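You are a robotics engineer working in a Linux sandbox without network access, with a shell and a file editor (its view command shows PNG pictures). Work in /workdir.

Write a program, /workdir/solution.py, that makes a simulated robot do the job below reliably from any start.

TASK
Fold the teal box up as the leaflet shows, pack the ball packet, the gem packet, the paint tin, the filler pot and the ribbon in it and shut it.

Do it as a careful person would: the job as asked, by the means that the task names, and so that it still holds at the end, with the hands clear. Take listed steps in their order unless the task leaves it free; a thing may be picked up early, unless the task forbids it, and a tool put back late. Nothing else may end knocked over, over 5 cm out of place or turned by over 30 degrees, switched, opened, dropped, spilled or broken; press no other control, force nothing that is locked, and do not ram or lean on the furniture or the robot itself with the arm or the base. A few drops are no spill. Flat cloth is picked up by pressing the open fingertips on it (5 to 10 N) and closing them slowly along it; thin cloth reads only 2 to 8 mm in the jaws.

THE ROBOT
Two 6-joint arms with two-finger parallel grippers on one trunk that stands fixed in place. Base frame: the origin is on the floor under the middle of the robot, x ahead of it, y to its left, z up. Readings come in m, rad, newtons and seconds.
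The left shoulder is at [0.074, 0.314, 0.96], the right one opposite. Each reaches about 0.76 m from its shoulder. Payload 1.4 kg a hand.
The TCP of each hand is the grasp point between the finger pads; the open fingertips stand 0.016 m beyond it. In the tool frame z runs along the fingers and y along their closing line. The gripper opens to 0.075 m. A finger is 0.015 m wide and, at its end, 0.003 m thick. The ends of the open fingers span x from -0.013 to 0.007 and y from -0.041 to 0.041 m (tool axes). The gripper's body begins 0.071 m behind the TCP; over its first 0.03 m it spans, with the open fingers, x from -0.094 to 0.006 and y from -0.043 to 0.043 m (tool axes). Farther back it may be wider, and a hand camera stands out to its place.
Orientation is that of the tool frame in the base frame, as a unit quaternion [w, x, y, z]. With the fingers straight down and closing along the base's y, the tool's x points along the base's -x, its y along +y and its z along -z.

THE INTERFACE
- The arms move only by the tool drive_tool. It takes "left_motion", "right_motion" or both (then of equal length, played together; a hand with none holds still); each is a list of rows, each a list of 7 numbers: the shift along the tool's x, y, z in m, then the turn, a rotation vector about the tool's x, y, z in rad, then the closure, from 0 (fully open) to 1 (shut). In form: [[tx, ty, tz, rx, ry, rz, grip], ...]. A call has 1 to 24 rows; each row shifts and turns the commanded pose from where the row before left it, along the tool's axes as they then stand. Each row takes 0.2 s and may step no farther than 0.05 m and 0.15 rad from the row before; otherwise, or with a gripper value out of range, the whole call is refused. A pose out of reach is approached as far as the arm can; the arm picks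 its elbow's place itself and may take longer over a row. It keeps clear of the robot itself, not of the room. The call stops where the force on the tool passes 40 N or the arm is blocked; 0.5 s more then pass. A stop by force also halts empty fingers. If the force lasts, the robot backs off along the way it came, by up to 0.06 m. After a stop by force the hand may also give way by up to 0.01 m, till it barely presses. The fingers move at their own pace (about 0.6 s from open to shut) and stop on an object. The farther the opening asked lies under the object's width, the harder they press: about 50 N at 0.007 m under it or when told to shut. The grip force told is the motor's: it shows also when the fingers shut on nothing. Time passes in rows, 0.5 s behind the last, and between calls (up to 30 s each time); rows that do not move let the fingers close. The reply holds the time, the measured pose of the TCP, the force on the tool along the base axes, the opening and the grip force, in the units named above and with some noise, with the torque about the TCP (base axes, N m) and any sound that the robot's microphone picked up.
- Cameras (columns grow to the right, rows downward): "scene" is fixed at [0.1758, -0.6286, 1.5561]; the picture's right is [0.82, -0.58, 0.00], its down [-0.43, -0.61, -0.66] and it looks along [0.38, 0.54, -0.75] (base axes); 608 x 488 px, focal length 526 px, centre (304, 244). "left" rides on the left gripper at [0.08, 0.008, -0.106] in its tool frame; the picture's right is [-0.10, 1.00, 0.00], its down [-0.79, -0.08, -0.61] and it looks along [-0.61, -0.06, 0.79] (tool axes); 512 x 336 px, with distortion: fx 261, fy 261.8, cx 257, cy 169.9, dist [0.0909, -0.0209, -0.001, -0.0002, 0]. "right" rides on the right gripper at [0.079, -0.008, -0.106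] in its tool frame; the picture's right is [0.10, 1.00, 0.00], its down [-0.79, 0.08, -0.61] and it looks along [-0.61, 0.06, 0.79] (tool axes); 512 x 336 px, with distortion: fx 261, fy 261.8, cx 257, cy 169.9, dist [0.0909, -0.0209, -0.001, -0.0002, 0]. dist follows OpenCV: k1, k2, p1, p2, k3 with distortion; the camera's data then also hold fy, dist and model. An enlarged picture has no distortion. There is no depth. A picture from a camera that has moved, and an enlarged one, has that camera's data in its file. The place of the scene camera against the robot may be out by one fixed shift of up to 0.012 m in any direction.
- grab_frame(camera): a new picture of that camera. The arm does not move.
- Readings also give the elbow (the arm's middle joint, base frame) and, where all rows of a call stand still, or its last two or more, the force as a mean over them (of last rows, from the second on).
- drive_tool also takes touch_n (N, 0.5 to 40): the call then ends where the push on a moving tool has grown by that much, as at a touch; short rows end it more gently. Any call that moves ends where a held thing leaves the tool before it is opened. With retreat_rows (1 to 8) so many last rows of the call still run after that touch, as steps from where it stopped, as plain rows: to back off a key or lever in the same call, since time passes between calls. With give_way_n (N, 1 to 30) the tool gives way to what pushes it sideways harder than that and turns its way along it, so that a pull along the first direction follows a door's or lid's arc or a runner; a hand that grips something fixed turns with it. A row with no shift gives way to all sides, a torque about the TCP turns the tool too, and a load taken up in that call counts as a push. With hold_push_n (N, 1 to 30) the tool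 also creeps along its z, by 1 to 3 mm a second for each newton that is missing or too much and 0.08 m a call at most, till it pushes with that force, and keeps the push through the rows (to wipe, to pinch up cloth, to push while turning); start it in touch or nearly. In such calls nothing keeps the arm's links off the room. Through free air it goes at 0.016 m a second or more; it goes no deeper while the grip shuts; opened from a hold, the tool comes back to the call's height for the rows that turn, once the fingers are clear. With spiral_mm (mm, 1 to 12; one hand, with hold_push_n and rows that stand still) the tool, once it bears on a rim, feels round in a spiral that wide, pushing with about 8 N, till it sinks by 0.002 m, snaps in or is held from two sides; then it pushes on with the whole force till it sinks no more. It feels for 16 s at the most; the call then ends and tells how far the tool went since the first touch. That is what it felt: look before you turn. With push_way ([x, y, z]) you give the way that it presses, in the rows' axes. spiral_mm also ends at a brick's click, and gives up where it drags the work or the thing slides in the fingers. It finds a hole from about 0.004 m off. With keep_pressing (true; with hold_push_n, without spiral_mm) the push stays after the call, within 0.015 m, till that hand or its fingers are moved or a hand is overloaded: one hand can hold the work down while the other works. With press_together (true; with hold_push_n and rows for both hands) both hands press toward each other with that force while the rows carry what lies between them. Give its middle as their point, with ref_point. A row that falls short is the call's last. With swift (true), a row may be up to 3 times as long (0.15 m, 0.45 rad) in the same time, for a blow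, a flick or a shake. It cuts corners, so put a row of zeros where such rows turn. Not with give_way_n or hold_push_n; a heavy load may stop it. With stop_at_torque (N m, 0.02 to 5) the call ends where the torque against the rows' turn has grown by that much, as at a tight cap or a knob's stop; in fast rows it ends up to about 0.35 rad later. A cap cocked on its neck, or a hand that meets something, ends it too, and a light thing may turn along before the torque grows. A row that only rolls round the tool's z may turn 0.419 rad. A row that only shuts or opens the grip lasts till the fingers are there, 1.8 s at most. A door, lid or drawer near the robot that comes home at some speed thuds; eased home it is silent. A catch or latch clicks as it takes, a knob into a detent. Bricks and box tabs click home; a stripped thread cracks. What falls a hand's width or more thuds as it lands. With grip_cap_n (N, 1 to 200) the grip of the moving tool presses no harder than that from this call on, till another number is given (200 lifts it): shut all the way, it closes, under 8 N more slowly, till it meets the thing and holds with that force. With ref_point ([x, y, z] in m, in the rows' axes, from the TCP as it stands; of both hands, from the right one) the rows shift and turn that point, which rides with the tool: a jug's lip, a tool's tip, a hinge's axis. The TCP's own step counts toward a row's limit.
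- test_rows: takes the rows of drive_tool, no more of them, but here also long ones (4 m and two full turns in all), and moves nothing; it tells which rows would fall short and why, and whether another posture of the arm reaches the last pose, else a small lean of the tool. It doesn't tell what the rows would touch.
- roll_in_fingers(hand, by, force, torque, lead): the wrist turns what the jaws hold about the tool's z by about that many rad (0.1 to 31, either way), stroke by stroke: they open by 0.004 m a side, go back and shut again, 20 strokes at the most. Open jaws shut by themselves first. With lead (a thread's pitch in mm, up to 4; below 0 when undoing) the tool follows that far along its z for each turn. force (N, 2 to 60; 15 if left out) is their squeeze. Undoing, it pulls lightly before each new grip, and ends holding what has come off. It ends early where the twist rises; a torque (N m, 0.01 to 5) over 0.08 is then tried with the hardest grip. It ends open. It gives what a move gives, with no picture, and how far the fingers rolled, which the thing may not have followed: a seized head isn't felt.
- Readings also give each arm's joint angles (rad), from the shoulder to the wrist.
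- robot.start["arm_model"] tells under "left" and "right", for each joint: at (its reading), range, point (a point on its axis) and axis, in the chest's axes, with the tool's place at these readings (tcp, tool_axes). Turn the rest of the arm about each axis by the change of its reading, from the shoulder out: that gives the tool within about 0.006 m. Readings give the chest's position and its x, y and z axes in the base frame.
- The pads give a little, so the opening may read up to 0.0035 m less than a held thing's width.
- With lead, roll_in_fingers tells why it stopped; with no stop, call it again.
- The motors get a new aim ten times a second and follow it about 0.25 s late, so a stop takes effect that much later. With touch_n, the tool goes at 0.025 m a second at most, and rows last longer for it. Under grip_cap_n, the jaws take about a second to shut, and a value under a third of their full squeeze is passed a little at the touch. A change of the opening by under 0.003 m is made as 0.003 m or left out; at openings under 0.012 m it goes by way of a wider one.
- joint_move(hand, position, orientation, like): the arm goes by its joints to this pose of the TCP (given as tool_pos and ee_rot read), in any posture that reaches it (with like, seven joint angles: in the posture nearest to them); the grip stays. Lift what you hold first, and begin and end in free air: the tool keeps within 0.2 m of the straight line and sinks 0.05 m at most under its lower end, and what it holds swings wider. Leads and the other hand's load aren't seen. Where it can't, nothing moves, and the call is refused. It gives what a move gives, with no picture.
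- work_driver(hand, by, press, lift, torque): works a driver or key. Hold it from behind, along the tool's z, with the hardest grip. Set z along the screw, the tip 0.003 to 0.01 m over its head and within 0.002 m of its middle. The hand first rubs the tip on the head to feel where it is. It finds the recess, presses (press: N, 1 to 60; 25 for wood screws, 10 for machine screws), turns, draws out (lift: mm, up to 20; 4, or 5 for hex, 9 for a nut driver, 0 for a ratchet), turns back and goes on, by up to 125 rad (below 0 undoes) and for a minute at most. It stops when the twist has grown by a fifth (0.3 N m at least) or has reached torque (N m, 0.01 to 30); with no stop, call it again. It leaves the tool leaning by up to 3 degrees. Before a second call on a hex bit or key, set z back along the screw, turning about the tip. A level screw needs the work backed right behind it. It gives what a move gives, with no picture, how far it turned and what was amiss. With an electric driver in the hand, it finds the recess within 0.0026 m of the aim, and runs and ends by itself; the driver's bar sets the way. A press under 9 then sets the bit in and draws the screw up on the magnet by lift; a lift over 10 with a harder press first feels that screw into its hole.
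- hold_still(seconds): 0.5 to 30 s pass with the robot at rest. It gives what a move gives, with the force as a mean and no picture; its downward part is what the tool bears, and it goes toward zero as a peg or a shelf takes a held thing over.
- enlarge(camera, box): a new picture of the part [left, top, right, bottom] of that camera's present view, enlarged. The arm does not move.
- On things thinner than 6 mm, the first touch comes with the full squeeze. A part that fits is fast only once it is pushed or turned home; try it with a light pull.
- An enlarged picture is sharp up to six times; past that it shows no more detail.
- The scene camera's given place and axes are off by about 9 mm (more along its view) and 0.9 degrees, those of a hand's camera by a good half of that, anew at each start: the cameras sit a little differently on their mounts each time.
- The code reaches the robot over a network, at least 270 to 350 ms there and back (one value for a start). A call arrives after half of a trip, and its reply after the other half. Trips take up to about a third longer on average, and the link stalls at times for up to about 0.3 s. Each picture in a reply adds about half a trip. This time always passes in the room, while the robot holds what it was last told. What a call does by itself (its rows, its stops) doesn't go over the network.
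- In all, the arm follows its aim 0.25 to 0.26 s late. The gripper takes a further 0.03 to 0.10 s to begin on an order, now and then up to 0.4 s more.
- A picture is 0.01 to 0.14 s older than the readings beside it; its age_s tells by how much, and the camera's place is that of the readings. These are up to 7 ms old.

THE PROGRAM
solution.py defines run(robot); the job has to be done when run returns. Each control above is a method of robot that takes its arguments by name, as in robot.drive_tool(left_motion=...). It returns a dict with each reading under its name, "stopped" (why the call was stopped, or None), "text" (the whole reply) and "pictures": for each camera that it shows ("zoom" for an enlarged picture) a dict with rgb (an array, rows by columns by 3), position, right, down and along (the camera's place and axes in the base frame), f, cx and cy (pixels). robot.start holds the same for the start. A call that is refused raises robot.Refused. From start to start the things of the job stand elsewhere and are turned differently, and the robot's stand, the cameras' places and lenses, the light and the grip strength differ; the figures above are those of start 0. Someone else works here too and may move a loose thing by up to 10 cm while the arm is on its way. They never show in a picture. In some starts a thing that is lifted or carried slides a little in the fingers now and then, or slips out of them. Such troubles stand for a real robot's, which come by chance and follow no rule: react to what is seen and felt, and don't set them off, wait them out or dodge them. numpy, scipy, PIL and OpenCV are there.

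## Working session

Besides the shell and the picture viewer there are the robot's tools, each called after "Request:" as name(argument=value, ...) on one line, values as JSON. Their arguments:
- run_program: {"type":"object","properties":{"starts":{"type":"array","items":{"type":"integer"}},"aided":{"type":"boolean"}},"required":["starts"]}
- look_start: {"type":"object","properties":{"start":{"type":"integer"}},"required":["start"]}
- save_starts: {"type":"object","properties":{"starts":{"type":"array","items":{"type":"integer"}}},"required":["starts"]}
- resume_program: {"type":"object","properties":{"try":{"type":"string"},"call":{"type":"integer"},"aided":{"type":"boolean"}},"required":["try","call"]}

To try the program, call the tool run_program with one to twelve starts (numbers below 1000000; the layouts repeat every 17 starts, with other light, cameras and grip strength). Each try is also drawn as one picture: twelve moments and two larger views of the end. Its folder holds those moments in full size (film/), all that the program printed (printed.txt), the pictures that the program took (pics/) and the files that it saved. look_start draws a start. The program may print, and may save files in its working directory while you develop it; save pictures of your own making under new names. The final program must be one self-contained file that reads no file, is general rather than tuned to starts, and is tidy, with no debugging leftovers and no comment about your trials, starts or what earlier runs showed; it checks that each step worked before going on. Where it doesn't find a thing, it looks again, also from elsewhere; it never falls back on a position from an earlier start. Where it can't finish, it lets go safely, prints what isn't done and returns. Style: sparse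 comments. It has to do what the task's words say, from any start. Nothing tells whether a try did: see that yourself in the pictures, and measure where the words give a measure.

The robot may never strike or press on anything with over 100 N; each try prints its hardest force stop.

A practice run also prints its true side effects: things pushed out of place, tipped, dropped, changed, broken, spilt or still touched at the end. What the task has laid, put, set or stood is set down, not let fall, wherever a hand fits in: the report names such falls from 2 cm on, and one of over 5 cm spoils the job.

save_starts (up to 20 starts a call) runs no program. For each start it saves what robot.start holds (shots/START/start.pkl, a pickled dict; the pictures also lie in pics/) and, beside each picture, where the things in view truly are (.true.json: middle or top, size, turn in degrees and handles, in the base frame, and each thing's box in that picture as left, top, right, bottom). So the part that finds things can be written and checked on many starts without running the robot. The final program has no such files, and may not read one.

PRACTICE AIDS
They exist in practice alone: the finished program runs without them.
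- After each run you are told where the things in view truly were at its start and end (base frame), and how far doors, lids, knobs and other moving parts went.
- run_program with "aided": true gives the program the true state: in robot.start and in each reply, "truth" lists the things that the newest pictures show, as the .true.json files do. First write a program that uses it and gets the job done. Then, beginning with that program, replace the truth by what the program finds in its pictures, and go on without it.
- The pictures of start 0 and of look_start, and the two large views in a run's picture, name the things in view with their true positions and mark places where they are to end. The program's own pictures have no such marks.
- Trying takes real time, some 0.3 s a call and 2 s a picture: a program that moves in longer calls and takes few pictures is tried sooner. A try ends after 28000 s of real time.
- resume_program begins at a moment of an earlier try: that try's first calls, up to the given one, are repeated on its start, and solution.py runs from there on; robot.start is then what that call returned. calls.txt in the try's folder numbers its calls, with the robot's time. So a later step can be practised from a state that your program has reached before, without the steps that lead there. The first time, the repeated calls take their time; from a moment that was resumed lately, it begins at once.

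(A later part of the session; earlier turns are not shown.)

```bash
cd /workdir && cat src/g_build.py
```

```text
def tipped(angle):
    return about(PANELS["back"][1] - Z * CARD / 2, X * angle * RAD)


class Builder(Folder):
    """Folds the box step by step."""

    HOLD = [["near"], [-0.03], (30, 20), (-Y, Y)]
    TRAY = {"front": 89.5, "top": 80, "inner": 99, "far": 89, "near": 89, "far front ear": 89.5, "near front ear": 89.5}

    def sides(self):
        for _ in SIDES:
            flat, self.home = [side for side in ("far", "near") if self.box.fold[side] < 68], None
            if flat:
                self.crease(*self.side_site(flat), 71)
            standing = [side for side in SIDES if self.box.fold[side] > 60]
            self.bring(self.flat_spot() if "near" in standing else self.flat_spot(0.09), standing)
        # a far wall that leans out would hold its ear up in the inner wall's way
        if self.box.fold["far"] < 82:
            self.crease(*self.side_site(["far"]), 68, 82)

    def gauge_left(self):
        self.park(self.right)
        self.study(self.left, 0.002)

    def astride(self, point, tilt, width=0.0, finger=0, lean=0):
        """A hand whose jaws close along the box's y, pointing back by tilt; finger 1 is the front one, -1 the other."""
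        z = rot(-X * tilt * RAD) @ [np.sin(lean * RAD), 0, -np.cos(lean * RAD)]
        return self.box.pose @ tool(z, -X, np.array(point), TIP + Y * finger * width / 2 + X * 0.0005 * lean)

    def pin(self, x):
        """The left hand pins the blank's front end to the table."""
        def pose(height):
            return self.astride([x, 0.182, CARD + height], 41)

        self.hover(self.left, lambda: backed(pose(0.02), 0.1), 0)
        self.move(self.left, pose(0.008), settle=1)
        self.move(self.left, pose(-0.004), speed=0.03)
        self.move(self.left, pose(0), force=-12 * Z)
        say('pinned', (apply(inv(self.box.pose) @ self.left.pose, TIP) * 1e3))

    def unpin(self):
        self.move(self.left, self.left.want)
        self.move(self.left, backed(raised(self.left.want, 0.02), 0.1))

    def ear(self, name, least, goal):
        """Takes an ear by its faces from above and twists it in."""
        side = PANELS[name][0]
        s, e = SIDES[side], PANELS[name][2][0]

        def pose(angle, tilt, upright=87):
            grip = tool([-s * np.cos(tilt * RAD), -e * np.sin(tilt * RAD), 0], Y * e * s, np.array([s * 0.1135, e * 0.1305, 0]))
            return self.box.folded({side: upright, name: angle}).frames[name] @ grip

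        def entry(lead, tilt):
            angle = self.box.fold[name]
            return frame(pose(angle + lead, tilt)[:3, :3], pose(angle, tilt, self.box.fold[side])[:3, 3])

        def key_poses(how):
            return [backed(entry(*how), 0.06), entry(*how)] + [pose(angle, how[1]) for angle in (60, 105, goal)]

        for _ in range(4):
            lead, tilt = self.right.easiest(list(itertools.product((0, 12, 22, 30), (0, 10, 20))), key_poses)
            self.hover(self.right, lambda: backed(entry(lead, tilt), 0.06), 0.04)
            if self.box.fold[name] > least:
                return
            self.move(self.right, entry(lead, tilt), settle=1)
            self.unsure = {side: (55, 100), name: (0, 125)}
            self.grip(self.right, 0.015)
            self.seize()
            self.turn(lambda angle: pose(angle, tilt), self.box.fold[name] + lead, goal, 88)
            self.let_go(0.026, 0.07)
            self.see(self.right)
            if self.box.fold[name] > least:
                return
        raise Trouble(f"the {name} doesn't stay in")

    def ears(self):
        self.bring(self.flat_spot())
        pinned = None
        for name, pin in (("far back ear", -0.055), ("near back ear", -0.055), ("far front ear", -0.055), ("near front ear", 0.055)):
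            least, goal = (66, 132) if "front" in name else (76, 149)
            if self.box.fold[name] > least:
                continue
            if pin != pinned:
                if pinned:
                    self.aside()
                    self.unpin()
                self.pin(pin)
                pinned = pin
            self.ear(name, least, goal)
        if pinned:
            self.unpin()

    def aside(self):
        self.go(self.right, tool([0.25, 0, -1], -X, apply(self.box.pose, [-0.03, -0.12, 0.13])))

    def front(self):
        """The right hand lifts the blank's front end for the left to get under it and push the wall up."""
        def wedge(y, z):
            return self.astride([-0.01, y, z], 52)

        for _ in range(3):
            if self.box.fold["front"] > 35:
                return
            self.bring(self.flat_spot())
            self.take_side(self.HOLD, self.box.pose @ tipped(10), lying(*self.tray_spot()))
            self.carry(tipped(10))
            self.go(self.left, wedge(0.23, 0.11), 0)
            self.move(self.left, wedge(0.215, 0.024), settle=1)
            self.move(self.left, wedge(0.168, 0.022), speed=0.05)
            self.carry(np.eye(4))
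            self.unsure = {"front": (0, 75), "top": (0, 15)}
            arc = [(25, 0.078), (35, 0.07), (50, 0.06), (65, 0.048), (80, 0.042), (86, 0.04)]
            self.move(self.left, [wedge(0.09 + r * np.cos(a * RAD), r * np.sin(a * RAD)) for a, r in arc], speed=0.06, settle=1)
            self.move(self.right, self.right.want, force=4 * Y)
            self.move(self.left, self.left.want, force=-4 * Y)
            self.wait(6)
            self.move(self.right, self.right.want)
            self.move(self.left, [wedge(0.125, 0.045), wedge(0.19, 0.06), wedge(0.22, 0.13)], speed=0.08)
            self.park(self.left)
            self.let_go()
            self.see(self.right)
        raise Trouble("the front wall doesn't stay up")

    def top(self):
        """Takes the inner wall and the narrow top strip by their faces, so that only the strip's own crease can give."""
        hand, depth, press = self.right, 0.142, 2 * Y - 6 * Z

        def pose(front, top):
            point = np.array([0.0004 * lean - 0.014, depth + 0.01 * np.sin(lean * RAD), 0])
            grip = tool([np.sin(lean * RAD), -np.cos(lean * RAD), 0], -X, point)
            return self.box.folded({"front": front, "top": top}).frames["top"] @ grip

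        def path(*corners):
            return [pose(*angles) for a, b in zip(corners, corners[1:]) for angles in np.linspace(a, b, 7)[1:]]

        def overhang():
            return 0.06 * np.sin((slope - self.box.fold["front"] - self.box.fold["top"]) * RAD)

        def entry(distance):
            return pose(self.box.fold["front"], slope - self.box.fold["front"]) @ frame(None, [0, overhang() / 2, -distance])

        for _ in range(4):
            if self.box.fold["top"] > 42:
                return
            self.bring(self.flat_spot())
            least = max(60, self.box.fold["front"] + self.box.fold["top"])
            for lean, slope in sorted(itertools.product((0, 10, 20, 30), least + np.arange(0, 40, 10)),
                                      key=lambda way: way[0] + 1.5 * way[1]):
                if min(hand.ease(entry(0.075)), hand.ease(entry(0))) > 0.07:
                    break
            self.hover(hand, lambda: entry(0.075), OPENING)
            start = self.box.fold["front"], slope - self.box.fold["front"]
            self.unsure = {"front": (10, 75), "top": (0, 90)}
            self.move(hand, entry(0), min(OPENING, abs(overhang()) + 0.024), settle=2)
            self.move(hand, pose(*start), 0.008, speed=0.015, settle=1)
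            self.seize()
            self.move(hand, path(start, (26, min(slope - 26, 70)), (27, 76)), force=press, speed=0.06)
            say('top', lean, slope, hand.pose[2, 3] - hand.want[2, 3])
            # a hand that stays high has the front wall in its grip too
            if hand.pose[2, 3] > hand.want[2, 3] + 0.018:
                self.move(hand, path((27, 76), start), speed=0.08)
                depth += 0.003
            else:
                self.move(hand, path((27, 76), (25, 105)), force=press, speed=0.08)
                self.wait(7)
                self.move(hand, path((25, 105), (35, 58)), speed=0.08)
            self.let_go(0.04, 0.085)
            self.see(hand)
        raise Trouble("the wall's top doesn't stay bent")

    def clamp(self, height, width, tilt=0):
        """The left hand astride the front wall, with its front finger on the wall's outer face."""
        def pose(lean, height, width, tilt=0):
            return self.astride([-0.01, 0.088, height], tilt, width, 1, lean)

        def key_poses(lean):
            return [pose(lean, 0.09, OPENING), (pose(lean, 0.02, 0.01), -30 * Z)]

        self.lean = self.left.easiest((0, 8, 14, 20), key_poses)
        return pose(self.lean, height, width, tilt)

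    def roll_over(self):
        """One finger of the left hand stands the front wall up, the other folds the inner wall down behind it."""
        hand, before = self.left, self.box

        def push(front, height, tilt, width):
            wall = Box(np.eye(4), {"front": front}).frames["front"]
            return self.astride(apply(wall, [-0.01, 0.0865 + height / 1000, -CARD / 2]), tilt, width / 1000, 1, self.lean)

        down = self.clamp(0.02, 0.038, 4)
        width = np.interp(sum(before.fold[name] for name in ("front", "top", "inner")), (100, 160), (0.04, 0.062))
        point = apply(inv(before.pose) @ before.frames["inner"], [-0.01, 0.1845, -0.015 - CARD / 2])
        start = self.astride(point, 72 - 800 * width, width, -1, self.lean)
        self.go(hand, frame(None, [0, 0.02, 0.05]) @ start, width)
        self.move(hand, start, settle=1)
        self.box, self.unsure = before.folded(self.TRAY), {"front": (20, 95)}
        self.rivals = [(before.fold, {"front": (20, 95), "top": (30, 130)})]
        self.move(self.right, self.right.want, force=2 * Y)
        for *way, forward, press in ((50, 45, 58, 56, 0, 0), (65, 42, 52, 56, 2, 0), (80, 41, 46, 55, 3, 0), (89, 41, 40, 55, 4, 0),
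                                     (89, 42, 28, 56, 4, 0), (89, 42, 18, 56, 3, 0), (89, 38, 14, 55, 2, 3),
                                     (89, 30, 12, 50, 1, 6), (89, 25, 8, 44, 0, 7)):
            if way[0] > before.fold["front"]:
                self.move(hand, push(*way), way[-1] / 1000, -forward * Y - press * Z, speed=0.04)
                say('roll', way, (apply(inv(self.box.pose) @ hand.pose, TIP) - apply(inv(self.box.pose) @ hand.want, TIP)) * 1e3)
        self.move(self.right, self.right.want)
        # the front ears stand in the way till the inner wall has wedged them back
        for press in (7, 14, 21):
            if apply(hand.pose, TIP)[2] > TABLE + 0.027:
                self.move(hand, down, 0.038, -press * Z, speed=0.03)
                say('down', press, apply(hand.pose, TIP)[2])

    def lock_tabs(self):
        """Clamps the inner wall to the front wall and drags it down until its tabs click into their slots."""
        hand = self.left
        self.move(hand, self.clamp(0.02, 0.04), 0.04, speed=0.03, settle=2)
        for width in (0.033, 0.026, 0.02, 0.014, 0.009, 0.005):
            self.move(hand, [self.clamp(0.02, width)] * 2, width, speed=0.03)
        self.wait(3)
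        for squeeze, press in ((13, 26), (18, 32), (10, 26), (24, 36)):
            if not self.locked:
                self.move(hand, self.clamp(0.022, 0.012), 0.016, settle=1)
                self.grip(hand, 0, cap=squeeze)
                say('closed', hand.opening, hand.squeeze)
                self.move(hand, [self.clamp(0.02, 0.008)] * 4, 0, -press * Z, cap=squeeze)
                say('dragged', squeeze, press)
                self.move(hand, hand.want, 0, -8 * Z, cap=squeeze)
        self.move(hand, hand.want, 0.04, hand.force)
        self.move(hand, [self.clamp(0.02, 0.055), self.clamp(0.1, 0.055)], OPENING)

    def tray(self):
        for last in (False, False, True):
            if not self.locked:
                self.see(self.right)
                if not self.lies_at(self.tray_spot(), 0.03):
                    self.bring(self.flat_spot())
                if self.box.fold["front"] < 80 < self.box.fold["inner"]:
                    self.box, self.unsure = self.box.folded({"top": 55}), {"inner": (0, 100)}
                self.take_side(self.HOLD, lying(*self.tray_spot()))
                self.slide(self.tray_spot())
                if self.box.fold["front"] < 80:
                    self.roll_over()
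                else:
                    self.go(self.left, self.clamp(0.1, 0.055), OPENING)
                self.lock_tabs()
            if self.locked:
                self.box, self.unsure, self.rivals = self.box.folded(self.TRAY), {}, []
            self.park(self.left)
            if self.held:
                self.carry(np.eye(4))
                self.let_go()
            self.see(self.right)
            if self.locked or last and self.clicks and self.box.fold["front"] > 86:
                return
        raise Trouble("the tabs don't click")

    def back(self):
        """Tips the tray over its back edge, so that the table folds the back wall."""
        for _ in range(3):
            if self.box.fold["back"] > 12:
                return
            self.bring(self.tray_spot())
            self.take_side([["near"], [-0.03], [-25], [-Y]])
            most = self.right.easiest(range(88, 66, -4), lambda angle: [self.box.pose @ tipped(angle) @ self.held[0]], 0.02)
            tilts = [tipped(angle) for angle in np.linspace(0, most, 13)]
            self.unsure = {"back": (0, 45)}
            self.carry(*tilts, speed=0.1)
            self.carry(*tilts[::-1], speed=0.1)
            self.let_go()
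            self.see(self.right)
        raise Trouble("the back wall doesn't stay up")

    def hold_tray(self):
        """The left hand takes the front wall and holds the tray down."""
        self.hover(self.left, lambda: self.clamp(0.1, 0.05), OPENING)
        self.move(self.left, self.clamp(0.035, 0.03), 0.05, speed=0.08, settle=1)
        self.move(self.left, self.clamp(0.035, 0.009), 0.03, speed=0.05, settle=1)
        self.grip(self.left, 0.004)
        if not 0.005 < self.left.opening < 0.014:
            raise Trouble("the front wall isn't in the fingers")
        self.move(self.left, self.left.want, force=-7 * Z)

    def release_tray(self):
        self.move(self.left, self.left.want)
        self.move(self.left, [self.clamp(0.035, 0.03), self.clamp(0.1, 0.04)], 0.05)

    def wings(self):
        self.bring(self.tray_spot(0.082))
        self.park(self.right)
        self.hold_tray()
        for wing in ("far wing", "near wing"):
            if self.box.fold[wing] < 84:
                self.crease(wing, (-0.235, -Y, 157), 84)
        if self.box.fold["flap"] < 55:
            self.crease("flap", (-0.015, -X, 118), 55)
        self.release_tray()
```

```bash
cd /workdir && cat src/h_pack.py; cat dev.py; cat o.py; cat cl.sh; cat lk.py
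```

```text
BOARD = TABLE + 0.008


def colours(rgb):
    r, g, b = np.moveaxis(rgb / (rgb.max(-1, keepdims=True) + 5), -1, 0)
    magenta, warm = np.minimum(r, b) - g > 0.04, (r > 0.9 * g) & (g - b > 0.13)
    yellow = warm & (2 * g - r - b > 0.22)
    return {"purple": magenta & (b > r), "pink": magenta & (b <= r), "yellow": yellow, "wood": warm & ~yellow,
            "white": ~magenta & (np.ptp([r, g, b], axis=0) < 0.18)}


class Block:
    """An upright block, or a cylinder if it has no width; its pose is the middle of its bottom."""

    def __init__(self, length, width, height, pose=None):
        self.size = np.array([length, width or length, height]) / 1000
        self.radius = 0 if width else self.size[0] / 2
        self.pose = pose

    def beside(self, points):
        q = np.abs(points[..., :2]) - self.size[:2] / 2 + self.radius
        return np.linalg.norm(q.clip(0), axis=-1) + q.max(-1).clip(None, 0) - self.radius

    def distance(self, points):
        points = apply(inv(self.pose), points)
        return np.maximum(self.beside(points), points[..., 2] - self.size[2])

    def outline(self):
        ways = np.array([heading(a) for a in np.arange(16) * np.pi / 8])
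        return (ways if self.radius else (1.5 * ways).clip(-1, 1)) * self.size / 2


class Item(Block):
    """A thing to pack; slot is its x, y and turn in the box, rim the edge of its top that has another colour."""

    def __init__(self, name, size, colour, slot, rim=0.0):
        super().__init__(*size)
        self.name, self.dimensions, self.colour, self.rim = name, size, colour, rim
        self.slot = frame(rot(Z * slot[2] * RAD), [slot[0] / 1000, slot[1] / 1000, CARD / 2])

    def matches(self, view, box, near, span):
        """The best few scores and poses of the item in a view, in the plane of near and within span of it."""
        cell, turn = (0.001, 2) if span < 0.03 else (0.0025, 12)
        edge, half = round(span / cell), round(0.05 / cell)
        steps = np.arange(-edge - half, edge + half + 1) * cell
        grid = np.stack(np.broadcast_arrays(steps[:, None], steps, self.size[2]), -1)
        points = apply(near, grid)
        uv = view.project(points)
        rgb, seen = sample(view.rgb, uv), view.holds(uv)
        seen[seen] = box.hit(view.eye, points[seen] - view.eye)[0] > 0.97
        masks = colours(rgb)
        value = np.float32(rgb.max(-1) * (masks[self.colour] | masks["white"]) * seen)
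        brightest = np.maximum(cv2.dilate(value, np.ones((int(0.03 / cell),) * 2)), 0.7 * np.percentile(view.rgb.max(-1), 90))
        top = (10 * (value / brightest - 0.68)).clip(-1, 1)
        if self.colour != "white":
            top = np.where(masks[self.colour] & (value > 0.55 * brightest), 1, top)
        top = cv2.morphologyEx(np.float32(top), cv2.MORPH_CLOSE, np.ones((2 * int(0.003 / cell) + 1,) * 2)) * seen
        # the item's side may have any colour
        eye, patch = apply(inv(near), view.eye), grid[edge:-edge, edge:-edge]
        side = eye * self.size[2] / eye[2] * (span < 0.05)
        yaws, scores = [0] if self.radius else np.arange(-90, 90, turn) * RAD, []
        for yaw in yaws:
            away = [self.beside((patch - share * side) @ rot(Z * yaw)) for share in (0, 0.5, 1)]
            inside = (-(away[0] + self.rim) / 0.002).clip(0, 1)
            outside = (np.min(away, 0) / 0.002).clip(0, 1) * (np.min(away, 0) < 0.007)
            kernel = np.float32(inside / inside.sum() - outside / outside.sum()) / 2
            agree, shown = (cv2.matchTemplate(np.float32(image), k, cv2.TM_CCORR)
                            for image, k in ((top, kernel), (seen, np.abs(kernel))))
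            scores.append(agree / np.maximum(shown, 0.5) - 0.7 * (1 - shown))
        best, which = np.max(scores, 0), np.argmax(scores, 0)
        peaks = np.argwhere(best == cv2.dilate(best, np.ones((int(0.04 / cell),) * 2)))
        return [(best[i, j], near @ frame(rot(Z * yaws[which[i, j]]), [(i - edge) * cell, (j - edge) * cell, 0]))
                for i, j in sorted(peaks, key=lambda peak: -best[tuple(peak)])[:3]]

    def shade(self, view, pose):
        """The colour that the view shows on the item; a bright top may be washed out."""
        points = [apply(pose, self.outline() * share + Z * self.size[2] * level)
                  for share in (0.2, 0.4, 0.6, 0.8) for level in (1, 0.6, 0.2)]
        masks = colours(sample(view.rgb, view.project(np.array(points))))
        colour = max(("purple", "pink", "yellow"), key=lambda name: masks[name].mean())
        return colour if masks[colour].mean() > 0.08 else "white"

    def on_wood(self, view, pose):
        around = apply(pose, self.outline() * 1.5)
        return colours(sample(view.rgb, view.project(around)))["wood"].mean() > 0.6


def hand_hull(width):
    """Points on the fingers, the gripper's body and the camera, with the jaws this wide."""
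    fingers = [(x, side * (500 * width + y), 16 - d) for d in range(0, 72, 7) for x in np.linspace(-13 - 0.93 * d, 7, 5)
               for y in (0, 3 + 0.325 * d) for side in (-1, 1)]
    body = itertools.product(np.linspace(-94, 6, 6), (-43, 0, 43), [-71])
    camera = itertools.product((60, 97), (-20, 20), (-93, -118))
    return np.array([*fingers, *body, *camera]) / 1000


class Packer(Builder):
    """Packs the things with the left hand."""

    PAD = TIP - 0.004 * Z
    WALLS = ((2.8, 170, 53, 81.5, 0), (2.8, 170, 53, -81.5, 0), (164, 10, 54, 0, 83), (164, 2.8, 50, 0, -83.5))

    def __init__(self, robot):
        super().__init__(robot)
        self.items = [Item("ball packet", (58, 40, 21), "white", (38, 26, 0)),
                      Item("gem packet", (46, 34, 18), "purple", (-42, -4, 0)),
                      Item("paint tin", (45, None, 21), "white", (-30, 41, 0), 0.0035),
                      Item("filler pot", (48, None, 21), "yellow", (-27, -51, 0)),
                      Item("ribbon", (44, None, 18), "pink", (30, -27, 0))]
        self.seats = {}

    def obstacles(self, item):
        for other in self.items:
            if other.name in self.seats:
                other.pose = self.box.pose @ self.seats[other.name]
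        walls = [Block(*size, self.box.pose @ frame(None, [x / 1000, y / 1000, 0])) for *size, x, y in self.WALLS]
        return walls + [other for other in self.items if other is not item and other.pose is not None]

    def clearance(self, item, points):
        near = [block for block in self.obstacles(item) if block.distance(points.reshape(-1, 3)[::17]).min() < 0.06]
        return np.min([block.distance(points).min(-1) for block in near] + [np.ones(points.shape[:-2])], 0)

    def margin(self, points):
        """How far these points keep from where the wings, the flap and the back ears are to be."""
        x, y, _ = np.moveaxis(apply(inv(self.box.pose), points), -1, 0)
        return np.minimum(0.073 - np.abs(x), np.minimum(0.069 - y, y + 0.082)).min(-1)

    def packed(self, item):
        if item.name not in self.seats:
            return False
        others = self.obstacles(item)[len(self.WALLS):]
        outline = apply(item.pose, item.outline())
        return self.margin(outline) > -0.002 and all(other.distance(outline).min() > -0.004 for other in others)

    def reaching(self, point, bearing, tilt, roll=0):
        """The hand with its pads at the point, its camera towards the bearing and its top tilted that way."""
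        cam = heading(bearing)
        return tool(-Z - np.tan(tilt * RAD) * cam + np.tan(roll * RAD) * np.cross(Z, cam), cam, point, self.PAD)

    def peek(self):
        """The left camera's view, less what the hand hides."""
        view, hull = self.view(self.left), hand_hull(self.left.opening + 0.001)
        fingers, body = hull[hull[:, 2] > -0.06], hull[hull[:, 2] == -0.071]
        for part in (fingers[fingers[:, 1] > 0], fingers[fingers[:, 1] < 0], np.r_[body, body - 0.035 * Z]):
            outline = cv2.convexHull(np.int32(view.project(apply(self.left.pose, part))))
            cv2.fillConvexPoly(view.valid, outline, 0)
        view.valid = cv2.erode(view.valid, np.ones((9, 9)))
        return view

    def spot_item(self, item, view, near, span):
        """Takes an item's place from a view, be it in the box, on the board or on the table."""
        found = []
        for score, pose in item.matches(view, self.box, frame(None, [*near[:2], BOARD]), span):
            if score > 0.5 and item.shade(view, pose) == item.colour:
                boxed = self.margin(pose[None, :3, 3]) > -0.005
                height = self.box.pose[2, 3] + CARD / 2 if boxed else TABLE if item.on_wood(view, pose) else BOARD
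                alike = [(*other.matches(view, self.box, frame(None, [*pose[:2, 3], height]), 0.014)[0], other)
                         for other in self.items if other.colour == item.colour]
                score, pose, best = max(alike, key=lambda match: match[0])
                if best is item and score > (0.86 if span > 0.05 and item.colour == "white" else 0.7):
                    found.append((score, pose, boxed))
        if not found:
            return False
        item.score, item.pose, boxed = max(found, key=lambda match: match[0])
        self.seats.pop(item.name, None)
        if boxed:
            self.seats[item.name] = inv(self.box.pose) @ item.pose
        return True

    def overview(self, wanted):
        """Looks over the table and into the box until these items are seen."""
        hand, wanted = self.left, list(wanted)
        x, y, _ = self.box.spot
        stations = [(0.36, 0.22), (0.38, 0.10), (0.38, 0.34), (0.46, 0.2), (0.29, 0.2), (x - 0.03, y + 0.03), (x - 0.05, y - 0.03)]
        for station, turn in [(station, turn) for turn in (0, -0.9) for station in stations]:
            point = np.array([*station, TABLE + 0.17])
            poses = [self.reaching(point, self.inward(point) + turn, tilt) for tilt in (-10, 0, 10, 20, 30)]
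            self.go(hand, hand.easiest(poses, lambda pose: [pose]), 0)
            view = self.peek()
            for item in list(wanted):
                near, span = ((0.48, 0.15), 0.28) if item.pose is None else (item.pose[:2, 3], 0.28 if turn else 0.15)
                if self.spot_item(item, view, near, span):
                    wanted.remove(item)
            if not wanted:
                return
        raise Trouble(f"the {wanted[0].name} isn't to be seen")

    def inward(self, point):
        x, y, _ = self.left.chain.point[0] - point
        return np.arctan2(y, x)

    def inspect(self, item):
        """Looks at an item from as steeply above as the arm allows."""
        point = item.pose[:3, 3]
        poses = [backed(self.reaching(point, self.inward(point) + turn, tilt), 0.115)
                 for tilt in (0, 8, 16, 24, 32) for turn in (0, -0.8, 0.8, -1.5)]
        poses = [raised(pose, max(0, TABLE + 0.085 - pose[2, 3])) for pose in poses]
        self.travel(self.left, self.left.easiest(poses, lambda pose: [pose]), OPENING, TABLE + 0.085)
        if self.margin(point[None]) > -0.04:
            self.look(self.left)
        if not self.spot_item(item, self.peek(), point, 0.04):
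            self.overview([item])

    def plan_pick(self, item):
        """The hand's pose, the item's width in the jaws and their opening."""
        middle = apply(item.pose, Z * item.size[2] / 2)
        yaw = np.arctan2(item.pose[1, 0], item.pose[0, 0])
        options = []
        turns, offsets = (range(0, 360, 15), [0]) if item.radius else (range(0, 360, 90), (0, 0.011))
        for turn, offset, tilt, roll in itertools.product(turns, offsets, (0, 10, 18, 25, 31, 37, 43), (0, -10, 10)):
            pose = self.reaching(middle + offset * heading(yaw + turn * RAD), yaw + turn * RAD, tilt, roll)
            across = item.size[0 if turn % 180 else 1]
            cost = 0.0002 * abs(tilt - 20) + 0.0004 * abs(roll) + 0.4 * (across - item.size[1]) + 0.15 * offset
            cost -= 0.001 * np.cos(yaw + turn * RAD - self.inward(middle))
            for width in (min(OPENING, across + 0.022), across + 0.009):
                room = self.clearance(item, apply(pose, hand_hull(width)))
                options.append((cost - min(room, 0.006) - 0.4 * (width - across), pose, across, width))
        for _, pose, across, width in sorted(options, key=lambda option: option[0]):
            if min(self.left.ease(T) for T in (pose, backed(pose, 0.08), raised(pose, 0.01))) > 0.03:
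                return pose, across, width
        raise Trouble(f"the {item.name} is out of reach")

    def plan_place(self, item, hold, across):
        """The hand's pose that sets the item down near its slot, with room for the fingers; hold is the item in the hand."""
        steps = np.arange(-0.104, 0.105, 0.004)
        places = apply(self.box.pose, item.slot[:3, 3] + [(x, y, 0) for x in steps for y in steps])
        places = places[self.margin(places[:, None]) > item.size[1] / 2]
        away = np.linalg.norm(apply(inv(self.box.pose @ item.slot), places), axis=1)
        awaited = [Block(*other.dimensions, self.box.pose @ other.slot) for other in self.items
                   if other is not item and other.name not in self.seats]
        picked, options = np.arctan2(-hold[0, 2], -hold[2, 2]) / RAD, []
        for bearing, tilt in itertools.product(np.arange(45, 226, 15) * RAD + self.box.spot[2], (10, 17, 24)):
            if abs(tilt - picked) > 21:
                continue
            pose = self.reaching(np.zeros(3), bearing, tilt)
            outline = apply(pose @ hold, item.outline())
            shift = -np.r_[outline[:, :2].mean(0), outline[:, 2].min()]
            feet = places[:, None] + (outline + shift) * [1, 1, 0]
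            room = np.minimum(self.margin(feet) + 0.002, self.clearance(item, feet))
            free = np.flatnonzero(room > 0)
            if len(free):
                hull = apply(pose, hand_hull(across + 0.008)) + shift
                room = np.minimum(room[free], self.clearance(item, places[free, None] + hull)).clip(None, 0.007)
                crowding = sum((0.01 - block.distance(feet[free]).min(1)).clip(0) for block in awaited)
                costs = 0.15 * away[free] + 0.5 * crowding + 0.00008 * abs(tilt - picked) - room - 3 * room.clip(None, 0)
                options += [(costs[i], frame(None, places[free[i]] + shift) @ pose) for i in np.argsort(costs)[:6]]
        for _, pose in sorted(options, key=lambda option: option[0]):
            if min(self.left.ease(pose), self.left.ease(raised(pose, 0.06))) > 0.03:
                return pose
        raise Trouble(f"there is no room for the {item.name}")

    def pick(self, item):
        """Gives the hand's pose as it closed on the item, and the item's width in the jaws."""
        hand = self.left
        for _ in range(5):
            pose, across, width = self.plan_pick(item)
            seen, above = item.pose, backed(pose, 0.085)
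            self.travel(hand, hand.lifted(above, TABLE + 0.075 - above[2, 3]), OPENING, TABLE + 0.085)
            if not self.spot_item(item, self.peek(), seen[:3, 3], 0.03):
                self.overview([item])
            elif gap(seen, item.pose)[0] < 0.012:
                pose, across, width = self.plan_pick(item)
                if gap(pose, above)[1] < 0.3:
                    break
        else:
            raise Trouble(f"the {item.name} doesn't stay in its place")
        self.plan_place(item, inv(pose) @ item.pose, across)
        self.move(hand, backed(pose, 0.03), width, speed=0.08, settle=2)
        self.move(hand, pose, speed=0.05, settle=1)
        hand.cap = 9
        self.grip(hand, 0)
        self.wait(0.5)
        return pose, across

    def holding(self, across):
        return abs(self.left.opening - across) < 0.007

    def lower(self, pose):
        self.move(self.left, self.left.lifted(pose, 0.03), speed=0.06, settle=2)
        self.move(self.left, raised(pose, 0.009), speed=0.03)

    def set_down(self, pose, across):
        hand = self.left
        self.move(hand, raised(pose, -0.001), speed=0.03, settle=1)
        self.grip(hand, across + 0.008)
        self.move(hand, hand.lifted(pose, 0.03), speed=0.05)

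    def transfer(self, item):
        hand = self.left
        origin, across = self.pick(item)
        hold = inv(origin) @ item.pose
        try:
            if not self.holding(across):
                raise Trouble("the fingers have missed")
            self.move(hand, [hand.lifted(origin, height) for height in (0.03, 0.075)], speed=0.08)
            if not self.holding(across):
                raise Trouble("it has slipped")
            self.hover(hand, lambda: hand.lifted(self.plan_place(item, hold, across), 0.072), 0, TABLE + 0.08)
            place = self.plan_place(item, hold, across)
            item.pose = frame(None, (place @ hold)[:3, 3])
            self.seats.pop(item.name, None)
            self.travel(hand, hand.lifted(place, 0.072), 0)
            if not self.holding(across):
                raise Trouble("it has slipped")
            self.lower(place)
            if hand.pose[2, 3] > place[2, 3] + 0.016:
                raise Trouble("something is in the way")
            self.set_down(place, across)
        except Trouble as trouble:
            print(f"Trouble with the {item.name}: {trouble}")
            if self.holding(across):
                item.pose = origin @ hold
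                self.travel(hand, hand.lifted(origin, 0.075), 0, TABLE + 0.08)
                self.lower(origin)
                self.set_down(origin, across)
            else:
                self.grip(hand, min(OPENING, hand.opening + 0.008))
        finally:
            hand.cap = 200
        self.move(hand, hand.lifted(hand.want, TABLE + 0.09 - hand.want[2, 3]), speed=0.1)

    def pack(self):
        spot = self.tray_spot(0.082)
        if np.linalg.norm(spot[:2] - self.left.chain.point[0, :2]) > 0.53:
            spot = self.ground.spot((0.35, -0.03), 0.07, [(-0.1, 0.1, -0.15, 0.11), (-0.1, 0.1, -0.35, -0.15)])
        self.bring(spot)
        self.park(self.right)
        self.home = None
        self.overview([item for item in self.items if item.name not in self.seats] or self.items[:1])
        for item in self.items * 2:
            for _ in range(5):
                if self.packed(item):
                    break
                self.transfer(item)
                self.inspect(item)
        for item in self.items:
            self.inspect(item)
        loose = [item.name for item in self.items if not self.packed(item)]
        if loose:
            raise Trouble(f"the {loose[0]} doesn't lie in the box")


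# ---- dev harness
import pickle, io, contextlib, traceback, base64, zlib, time, sys
np.set_printoptions(suppress=True, linewidth=200, precision=1)
TN={'right side':'near','left side':'far','right front ear':'near front ear','left front ear':'far front ear','right back ear':'near back ear','left back ear':'far back ear','front wall':'front','wall top':'top','inner wall':'inner','back wall':'back','lid':'lid','lid flap':'flap','right lid wing':'near wing','left lid wing':'far wing'}
def short(n): return ''.join(w[0] for w in n.split()) if ' ' in n else n
def dump(o):
    if isinstance(o,(Hand,Chain,Box,Ground,Rig)) or type(o).__name__ in('Item',): return ('OBJ',type(o).__name__,{k:dump(v) for k,v in o.__dict__.items() if k not in('robot','left','right')})
    if isinstance(o,list): return [dump(x) for x in o]
    if isinstance(o,dict): return {k:dump(v) for k,v in o.items()}
    return o
def load(o):
    if isinstance(o,tuple) and len(o)==3 and isinstance(o[0],str) and o[0]=='OBJ':
        c=globals()[o[1]]; x=c.__new__(c); x.__dict__.update({k:load(v) for k,v in o[2].items()}); return x
    if isinstance(o,list): return [load(x) for x in o]
    if isinstance(o,dict): return {k:load(v) for k,v in o.items()}
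    return o
class Spy:
    def __init__(s,robot,n=0): s.r=robot; s.start=robot.start; s.Refused=robot.Refused; s.n=n; s.T={}; s.now={}; s.calls=[]; s.pic=None; s.t=0; s.upd(robot.start)
    def upd(s,r):
        if 'truth' in r: s.now={t['name']:t for t in r['truth']}; s.T.update(s.now)
        s.t=r.get('t',s.t)
    def folds(s): return {TN[k[9:]]:t['now'] for k,t in s.now.items() if k[9:] in TN}
    def __getattr__(s,name):
        def call(**kw):
            assert s.t<LIMIT,'time limit'; s.n+=1; r=getattr(s.r,name)(**kw); s.upd(r)
            if r.get('pictures'): s.pic=r['pictures']
            odd=[l for l in r.get('text','').split('\n') if l.startswith(('stopped','heard')) or 'out of reach' in l]
            if odd: print('  ! #%d'%s.n,' | '.join(odd).replace('; the commanded pose is now the measured one','')[:220])
            s.calls.append((s.n,name,kw,{k:v for k,v in r.items() if k not in('pictures','text')}))
            return r
        return call
def state(spy,box=None):
    b=spy.T.get('teal box'); out=''
    if b:
        out='T(%.3f %.3f %.0f%s)'%(*b['centre'][:2],b['yaw']%360-180,' tilt%d'%b['tilt'] if b['tilt'] else '')
        if box: out+=' e(%.0f %.0f %.1f z%.1f)'%((box.spot[0]-b['centre'][0])*1e3,(box.spot[1]-b['centre'][1])*1e3,box.spot[2]/RAD-(b['yaw']%360-180),(box.pose[2,3]-TABLE-CARD/2)*1e3)
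    F=spy.folds()
    for n in CREASES:
        t=F.get(n); m=box.fold[n] if box else None
        if box is None:
            if t is not None and abs(t)>3: out+=' %s %.0f'%(short(n),t)
        elif (t is not None and abs(t-m)>3) or n in state.watch: out+=' %s %.0f/%s'%(short(n),m,'%.0f'%t if t is not None else '?')
    return out
state.watch=()
LOOKS=[]; _find=find_box
def find_box(box,view,unsure=None,*a,**kw):
    t0=time.process_time(); fit=_find(box,view,unsure,*a,**kw); spy=JOB.robot; state.watch=tuple(unsure or ())
    cam=list(spy.pic)[0]; ok=fit.good and all(fit.shows(c) for c in unsure or ())
    if VERBOSE>1 or not ok or unsure: print(' look #%d %s n%d %.2f%s'%(spy.n,cam[0],fit.count,fit.share,'' if ok else ' BAD' if not fit.good else ' UNSHOWN'),state(spy,fit.box))
    pic=dict(spy.pic[cam]); pic['rgb']=cv2.imencode('.png',np.asarray(pic['rgb'],'u1'))[1]
    LOOKS.append(dict(n=spy.n,cam=cam,pic=pic,pose=view.pose,box=(box.pose,box.fold),unsure=unsure,a=a,kw=kw,fit=(fit.box.pose,fit.box.fold,fit.count,fit.share,ok),truth=dict(spy.now),T=dict(spy.T)))
    return fit
def say(*a):
    print('  #%d'%JOB.robot.n,*[round(x,4) if isinstance(x,float) else x for x in a],re.sub(r' (front 90|near 89|far 89|nfe 90|ffe 90|near 90|far 90)','',state(JOB.robot)))
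_cal=Hand.calibrate
def cal(self,s,spot,lee):
    r=_cal(self,s,spot,lee)
    if len(s)>4: print(' cal',self.name,len(s),'miss',r[1]*1e3,'dq',self.errors[:6]/RAD,'base',self.errors[6:9]*1e3,'cam',self.errors[9:12]*1e3)
    return r
Hand.calibrate=cal
def traced(cls,*names):
    for n in names:
        def f(self,*a,_f=getattr(cls,n),_n=n,**k):
            r=_f(self,*a,**k); say(_n); return r
        setattr(cls,n,f)
traced(Builder,'lock_tabs'); traced(Closer,'prop')
def rel(spy,name):
    b=spy.T.get('teal box'); t=spy.now.get(name)
    if not b or not t: return ''
    p=rot(-Z*(b['yaw']-180)*RAD)@(np.array(t['centre'])-b['centre'])
    return 'true in box (%.0f %.0f %.0f) yaw %.0f tilt %d'%(*p*1e3,(t['yaw']-b['yaw']+90)%180-90,t['tilt'])
_spot=Packer.spot_item; ITEMLOOKS=[]
def spot_item(self,item,view,near,span):
    ok=_spot(self,item,view,near,span); spy=self.robot; t=spy.now.get(item.name)
    if not ok: print('  #%d no %s (span %.2f)'%(spy.n,item.name,span)) if span<.1 or item.pose is not None else 0
    elif item.name in self.seats: print('  #%d %s %.2f seat'%(spy.n,item.name,item.score),(self.seats[item.name][:2,3]*1e3).round(),rel(spy,item.name))
    elif span<.1 or t and np.linalg.norm(item.pose[:2,3]-t['centre'][:2])>.03: print('  #%d %s %.2f z%.0f'%(spy.n,item.name,item.score,item.pose[2,3]*1e3-740),((item.pose[:2,3]-t['centre'][:2])*1e3).round() if t else item.pose[:2,3]*1e3)
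    return ok
Packer.spot_item=spot_item
LIMIT=3000
VERBOSE=1; RESUME=[]; UNTIL=99; HOOK=None
def run(robot):
    global JOB
    with open('out.txt','w') as o, contextlib.redirect_stdout(o):
        try:
            if RESUME:
                C=[pickle.loads(zlib.decompress(base64.b64decode(r))) for r in RESUME]; C=[(n,k,load(d)) for n,k,d in C]
                n,k,JOB=min(C,key=lambda c:sum(np.linalg.norm(h.read[:3,3]-robot.start[h.name+'_tool_pos']) for h in c[2].hands)); JOB.robot=Spy(robot,n); JOB.left,JOB.right=JOB.hands; JOB.__dict__.setdefault('rivals',[]); JOB.__dict__.setdefault('home',None)
            else: k=0; JOB=Job(Spy(robot))
            spy=JOB.robot; steps=JOB.steps()
            if HOOK: HOOK(JOB)
            for i in range(k,min(UNTIL,len(steps))):
                print('==',i,steps[i][0],'#%d t=%.0f'%(spy.n,spy.t)); ok=JOB.attempt(*steps[i])
                if i==0: print('edge',JOB.ground.edge,np.round(JOB.flat_spot(),3).tolist(),np.round(JOB.tray_spot(),3).tolist())
                if not ok: print('GAVE UP'); break
                pickle.dump((spy.n,i+1,dump(JOB)),open('state%d.pkl'%(i+1),'wb'))
            else:
                if UNTIL>len(steps): JOB.withdraw()
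            print('== end #%d t=%.0f'%(spy.n,spy.t),state(spy))
        except Exception: traceback.print_exc(file=o)
        pickle.dump(LOOKS,open('looks.pkl','wb')); pickle.dump(JOB.robot.calls,open('calls.pkl','wb'))
import sys,glob,re
"""o.py RUN [from step] : compact log"""
for run in sorted(glob.glob('/workdir/runs/'+sys.argv[1]+'*')):
    k=int(sys.argv[2]) if len(sys.argv)>2 else 0; on=k==0; left=0; print('####',run[14:])
    for l in open(run+'/out.txt'):
        l=l.rstrip(); m=re.match(r'== (\d+)',l)
        if m: on=int(m[1])>=k
        if not on or l.startswith(' cal'): continue
        if 'left the tool' in l: left+=1; continue
        l=re.sub(r' \(the readings are.*|; the commanded.*|approached as far as the arm can','',l).replace('stopped in ','').replace('the force on the tool passed its limit','FORCE')
        l=re.sub(r'T\(\S+ \S+ \S+\) (?=e)','',l).replace(' look ',' ')
        print(l[:170]+(' ~%d'%left if left else '')); left=0
#!/bin/bash
# cl.sh RUN a b hand names...
python3 /workdir/calls.py "$@" | sed "s/right front ear/nfe/;s/left front ear/ffe/;s/ wall//g;s/wall //g;s/'//g;s/  */ /g;s/drive //" | cut -c1-200
"""lk.py run n1,n2,.. [k] [cols] : overlays of logged looks (refit with current code if env R=1)"""
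import sys,os
exec(open('/workdir/tlib.py').read())
def looks(tag):
    return pickle.load(open(sorted(glob.glob('/workdir/runs/'+tag+'*'))[-1]+'/looks.pkl','rb'))
def mkview(l):
    p=dict(l['pic']); p['rgb']=cv2.imdecode(p['rgb'],1); v=View(p); v.pose=l['pose']; return v
if __name__=='__main__':
    L=looks(sys.argv[1]); ns=list(map(int,sys.argv[2].split(','))); k=float(sys.argv[3]) if len(sys.argv)>3 else 1.5; T=[]
    for l in L:
        if l['n'] in ns:
            v=mkview(l); b=Box(*l['fit'][:2])
            if os.environ.get('R'):
                f=find_box(Box(*l['box']),v,l['unsure'],*l['a'],**l['kw']); b=f.box; print(l['n'],f.count,round(f.share,2),f.good,{c:(round(b.fold[c]),f.shows(c)) for c in l['unsure'] or ()})
            im=overlay(v,None if os.environ.get('N') else b,k); cv2.putText(im,str(l['n']),(20,30),0,.8,(255,255,255),2); T.append(im)
    sheet(T,int(sys.argv[4]) if len(sys.argv)>4 else 2)
```

```bash
cd /workdir && ls runs | tail -14; ls runs/074_start17 | head -30; cat glib.py; cat mk.py
```

```text
072_start7
073_start7
074_start17
074_start18
074_start19
074_start20
074_start22
074_start23
074_start25
074_start26
074_start28
074_start29
074_start31
074_start33
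calls.pkl
calls.txt
film
film.png
looks.pkl
out.txt
pics
printed.txt
solution.py
state1.pkl
exec(open('/workdir/lk.py').read().split("if __"+"name__")[0])
src=open('/workdir/dev.py').read(); exec(src[src.index('def load'):src.index('class Spy')])
def picture(p):
    d=json.load(open(p[:-4]+'.json')); d['rgb']=cv2.imread(p)[:,:,::-1]; return d
def rundir(s): return sorted(glob.glob('/workdir/runs/'+s+'*'))[-1]
def job(s,k): 
    J=load(pickle.load(open(rundir(s)+'/state%d.pkl'%k,'rb'))[2]); J.left,J.right=J.hands; return J
#!/usr/bin/env python3
"""mk.py [-r run state] [-u until] [-v level] [extra.py]: dev build; mk.py final: plain build"""
import sys,glob,base64,zlib,pickle,py_compile
a=sys.argv[1:]; s=''.join(open(f).read() for f in sorted(glob.glob('/workdir/src/*.py')))
if a!=['final']:
    s+=open('/workdir/dev.py').read()
    while a:
        k=a.pop(0)
        if k=='-r':
            pre=a.pop(0); st=a.pop(0)
            for run in sorted(glob.glob('/workdir/runs/'+pre+'*')):
                if not glob.glob(run+'/state%s.pkl'%st): continue
                b=open(run+'/state%s.pkl'%st,'rb').read()
                s+='RESUME.append(%r)\n'%base64.b64encode(zlib.compress(b)).decode(); print('resume',run,'call',pickle.loads(b)[0])
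        elif k=='-u': s+='UNTIL=%s\n'%a.pop(0)
        elif k=='-v': s+='VERBOSE=%s\n'%a.pop(0)
        else: s+=open(k).read()
open('/workdir/solution.py','w').write(s); py_compile.compile('/workdir/solution.py',doraise=True)
```

```bash
cd /workdir && for s in 18 19 25 26; do python3 o.py 074_start$s 10; done
```

```text
#### 074_start18
== 10 shutting the lid #777 t=1665
  #803 steady [-41.9  78.1  51.8] T(0.370 -0.157 2) top 81 inner 98 nbe 87 fbe 86
 #815 r n140 0.93 UNSHOWN e(12 -2 -0.7 z-0.6) back 25/? lid 5/-1 flap 63/64
 #818 r n223 0.77 e(14 -0 -0.6 z-1.1) back 29/? lid 0/-1 flap 60/64 nw 90/86
  #818 prop T(0.370 -0.158 2) top 81 inner 98 flap 64 nw 86
  #826 swung 0 T(0.370 -0.158 2) top 81 inner 98 lid 59 flap 64 nw 88
  #829 tuck [62, 0, 70, 34] T(0.370 -0.158 2) top 81 inner 98 lid 62 flap 75 nw 88 fw 93
  #832 tuck [63, -4, 85, 28] T(0.370 -0.158 2) top 81 inner 98 lid 67 flap 87 nw 88 fw 93
  #835 tuck [65, -7, 102, 25] T(0.370 -0.158 2) top 81 inner 98 lid 70 flap 101 nw 88 fw 93
  #838 tuck [66, -9, 116, 25] T(0.370 -0.158 2) top 81 inner 98 lid 71 flap 111 nw 88 fw 93
  #841 tuck [69, -10, 118, 24] T(0.370 -0.158 2) top 81 inner 98 lid 73 flap 112 nw 88 fw 92
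  #844 tuck [73, -10, 116, 24] T(0.370 -0.159 2) top 81 inner 98 lid 77 flap 112 nw 88 fw 92
  #847 tuck [78, -10, 112, 20] T(0.370 -0.159 2) top 81 inner 98 lid 81 flap 111 nw 88 fw 91
 #850 r n75 0.94 e(11 -1 -0.8 z2.3) lid 84/85 flap 95/92
  #852 press (89, 81, 10, 52) -0.0018 T(0.370 -0.159 2) top 81 inner 98 lid 85 flap 92 nw 88
  #854 press (89, 86, 15, 52) 0.0003 T(0.370 -0.159 2) top 81 inner 98 lid 87 flap 91 nw 88
  #856 press (90, 90, 15, 52) 0.0004 T(0.370 -0.159 2) top 81 inner 98 lid 92 flap 88 nw 88
  #858 press (90, 92, 15, 52) 0.0025 T(0.370 -0.159 2) top 81 inner 98 lid 92 flap 87 nw 88
 #864 r n54 0.68 BAD e(10 -3 -1.0 z-0.1) lid 67/92
 #867 r n168 0.71 e(15 -0 -0.8 z0.6) lid 59/92
Trouble with shutting the lid: the lid doesn't stay shut
 #876 l n156 0.56 BAD e(19 -5 -0.3 z-1.9) lid 59/92
 #877 s n106 0.75 BAD e(17 1 -1.0 z-2.6) lid 59/92
 #878 s n105 0.74 BAD e(16 1 -1.0 z-1.7) lid 59/92
Trouble with shutting the lid: the box can't be made out
 #884 l n156 0.57 BAD e(20 -5 -0.3 z-1.9) lid 59/92
 #885 s n106 0.75 BAD e(16 1 -1.0 z-1.7) lid 59/92
 #886 s n107 0.75 BAD e(16 1 -0.9 z-2.0) lid 59/92
Trouble with shutting the lid: the box can't be made out
 #892 l n154 0.56 BAD e(19 -5 -0.3 z-1.9) lid 59/92
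 #893 s n106 0.75 BAD e(17 2 -1.0 z-2.8) lid 59/92
 #894 s n106 0.75 BAD e(17 1 -1.1 z-2.2) lid 59/92
Trouble with shutting the lid: the box can't be made out
 #900 l n155 0.56 BAD e(20 -5 -0.2 z-1.8) lid 59/92
 #901 s n105 0.74 BAD e(17 1 -1.0 z-2.2) lid 59/92
 #902 s n106 0.76 BAD e(16 1 -1.1 z-1.8) lid 59/92
Trouble with shutting the lid: the box can't be made out
GAVE UP
== end #905 t=1991 T(0.370 -0.159 2) back 88 lid 92 near 90 nw 88 far 89
#### 074_start19
== 10 shutting the lid #710 t=1522
  #720 steady [-41.2  76.7  49.6] T(0.404 -0.070 0) top 81 inner 98 nbe 87 fbe 87
 #732 r n131 0.95 UNSHOWN e(-21 -1 -0.4 z-0.2) back 19/? lid 3/-1 flap 64/60
 #735 r n253 0.82 e(-17 -0 -0.7 z-0.6) back 23/? lid -1/-1 flap 60/60 nw 88/92
  #735 prop T(0.404 -0.070 1) top 81 inner 98 flap 60 nw 92
  #742 swung 20 T(0.403 -0.070 1) top 81 inner 98 lid 63 flap 60 nw 92
  #745 tuck [62, 0, 70, 34] T(0.403 -0.070 1) top 81 inner 98 lid 64 flap 68 nw 92 fw 87
  #748 tuck [63, -4, 85, 28] T(0.403 -0.070 1) top 81 inner 98 lid 67 flap 78 nw 92 fw 87
  #751 tuck [65, -7, 102, 25] T(0.403 -0.070 1) top 81 inner 98 lid 72 flap 91 nw 91 fw 87
  #754 tuck [66, -9, 116, 25] T(0.403 -0.070 1) top 81 inner 98 lid 73 flap 97 nw 91 fw 87
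  #757 tuck [69, -10, 118, 24] T(0.403 -0.070 1) top 81 inner 98 lid 76 flap 98 nw 91 fw 87
  #760 tuck [73, -10, 116, 24] T(0.403 -0.070 1) top 81 inner 98 lid 79 flap 100 nw 91 fw 88
  #763 tuck [78, -10, 112, 20] T(0.403 -0.070 1) top 81 inner 98 lid 84 flap 96 nw 90 fw 88
 #766 r n59 0.63 BAD e(-19 -1 -0.2 z1.2) lid 81/85 flap 95/92
Trouble with shutting the lid: the flap isn't in
  ! #768 row 7 (left hand): the arm was blocked (hand on the other arm)
The left hand can't withdraw: row 7 (left hand): the arm was blocked (hand on the other arm)
 #777 r n88 1.00 UNSHOWN e(-22 -2 -1.4 z-0.2) back 87/87 lid 88/? flap 50/?
 #781 r n156 0.87 e(-16 1 -0.9 z-0.6) back 84/87 lid 88/85 flap 68/92
  #790 steady [-43.2  77.3  51.3] T(0.404 -0.077 3) top 82 inner 97 back 87 lid 85 flap 92 nbe 89 nw 90 fw 88
  #793 press (89, 81, 10, 52) 0.0028 T(0.404 -0.077 3) top 82 inner 97 back 87 lid 85 flap 92 nw 90 fbe 89 fw 88
  #795 press (89, 86, 15, 52) -0.0014 T(0.403 -0.077 3) top 82 inner 97 back 88 lid 92 flap 88 nw 90 fbe 90 fw 88
  #797 press (90, 90, 15, 52) 0.0013 T(0.403 -0.077 3) top 82 inner 97 back 88 lid 94 flap 86 nw 90 fbe 90 fw 88
  #799 press (90, 92, 15, 52) 0.0044 T(0.403 -0.077 3) top 82 inner 97 back 88 lid 94 flap 86 nw 90 fbe 90 fw 88
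 #805 r n67 0.96 e(-20 -0 -0.9 z0.8) lid 91/94 flap 89/85
== end #810 t=1749 T(0.404 -0.077 3) back 88 nbe 90 fbe 90
#### 074_start25
== 10 shutting the lid #740 t=1548
  #750 steady [-43.   77.9  51. ] T(0.387 -0.065 -2) top 81 inner 98 near 91 nbe 87 fbe 87
 #763 r n113 0.84 UNSHOWN e(-14 -8 -0.8 z-1.7) back 24/? lid -2/-0 flap 66/61
 #766 r n263 0.82 e(-10 -7 -0.7 z-0.8) back 23/? lid -1/-0 flap 62/61 nw 89/93
  #766 prop T(0.388 -0.067 -1) top 81 inner 98 flap 61 near 91 nw 93
  #774 swung 0 T(0.388 -0.067 -1) top 81 inner 98 lid 60 flap 61 near 91 nw 93
  #777 tuck [62, 0, 70, 34] T(0.388 -0.067 -1) top 81 inner 98 lid 61 flap 65 nw 93 fw 90
  #780 tuck [63, -4, 85, 28] T(0.388 -0.067 -1) top 81 inner 98 lid 63 flap 77 nw 93 fw 90
  #783 tuck [65, -7, 102, 25] T(0.388 -0.067 -1) top 81 inner 98 lid 71 flap 87 nw 93 fw 90
  #786 tuck [66, -9, 116, 25] T(0.388 -0.067 -1) top 81 inner 98 lid 72 flap 94 nw 92 fw 90
  #789 tuck [69, -10, 118, 24] T(0.388 -0.067 -1) top 81 inner 98 lid 75 flap 95 nw 92 fw 90
  #792 tuck [73, -10, 116, 24] T(0.388 -0.067 -1) top 81 inner 98 lid 77 flap 94 nw 92 fw 90
  #793 tuck [78, -10, 112, 20] T(0.388 -0.067 -1) top 81 inner 98 lid 82 flap 92 nw 92 fw 90
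 #796 r n72 0.83 e(-7 -7 -0.7 z2.8) lid 80/82
  #798 press (89, 81, 10, 52) -0.0007 T(0.388 -0.067 -1) top 81 inner 98 lid 83 flap 92 near 91 nw 92
  #800 press (89, 86, 15, 52) -0.0005 T(0.388 -0.067 -1) top 81 inner 98 lid 88 flap 91 near 91 nw 92
  #802 press (90, 90, 15, 52) 0.001 T(0.388 -0.067 -1) top 81 inner 98 lid 91 flap 88 near 91 nw 92
  #804 press (90, 92, 15, 52) 0.0013 T(0.388 -0.067 -1) top 81 inner 98 lid 93 flap 87 near 91 nw 92
 #810 r n42 0.66 BAD e(-12 -10 -0.7 z0.4) lid 61/93
 #813 r n213 0.91 e(-7 -8 -0.7 z-0.5) lid 93/93
== end #818 t=1714 T(0.388 -0.067 -1) back 88 nbe 90 fbe 90
#### 074_start26
== 10 shutting the lid #781 t=1613
  #790 steady [-43.6  80.1  49.3] T(0.393 -0.025 1) top 80 inner 99 nbe 87 fbe 87
 #803 r n131 0.92 UNSHOWN e(-6 -6 -0.3 z0.3) back 18/? lid 2/-1 flap 65/62
 #806 r n273 0.86 e(-1 -4 -0.3 z0.4) back 19/? lid 1/-1 flap 61/62 nw 88/91
  #806 prop T(0.394 -0.027 1) top 81 inner 99 flap 62 nw 91
  #814 swung 8 T(0.394 -0.027 1) top 81 inner 99 lid 62 flap 62 nw 91 fw 87
  #817 tuck [62, 0, 70, 34] T(0.394 -0.026 1) top 81 inner 98 lid 63 flap 64 nw 91 fw 87
  #820 tuck [63, -4, 85, 28] T(0.394 -0.026 1) top 81 inner 98 lid 65 flap 75 nw 91 fw 87
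  #823 tuck [65, -7, 102, 25] T(0.394 -0.026 1) top 81 inner 98 lid 72 flap 89 nw 91 fw 87
  #826 tuck [66, -9, 116, 25] T(0.394 -0.027 1) top 81 inner 98 lid 73 flap 95 nw 90 fw 87
  #829 tuck [69, -10, 118, 24] T(0.394 -0.027 1) top 81 inner 98 lid 76 flap 96 nw 90 fw 87
  #832 tuck [73, -10, 116, 24] T(0.394 -0.027 1) top 81 inner 98 lid 80 flap 96 nw 90 fw 87
  #834 tuck [78, -10, 112, 20] T(0.394 -0.027 1) top 81 inner 98 lid 82 flap 92 nw 90 fw 88
 #837 r n72 0.95 e(-3 -4 -0.4 z0.7) lid 81/83
  #839 press (89, 81, 10, 52) -0.0007 T(0.394 -0.027 1) top 81 inner 98 lid 84 flap 92 nw 90 fw 88
  #841 press (89, 86, 15, 52) -0.0002 T(0.394 -0.027 1) top 81 inner 98 lid 88 flap 91 nw 90 fw 88
  #843 press (90, 90, 15, 52) 0.0018 T(0.394 -0.027 1) top 81 inner 98 lid 92 flap 88 nw 90 fw 88
  #845 press (90, 92, 15, 52) 0.0009 T(0.394 -0.027 1) top 81 inner 98 lid 94 flap 86 nw 90 fw 88
 #851 r n67 0.94 e(-3 -7 -0.4 z0.1) lid 89/94 flap 89/85
== end #856 t=1769 T(0.394 -0.027 1) back 88 nbe 90
```

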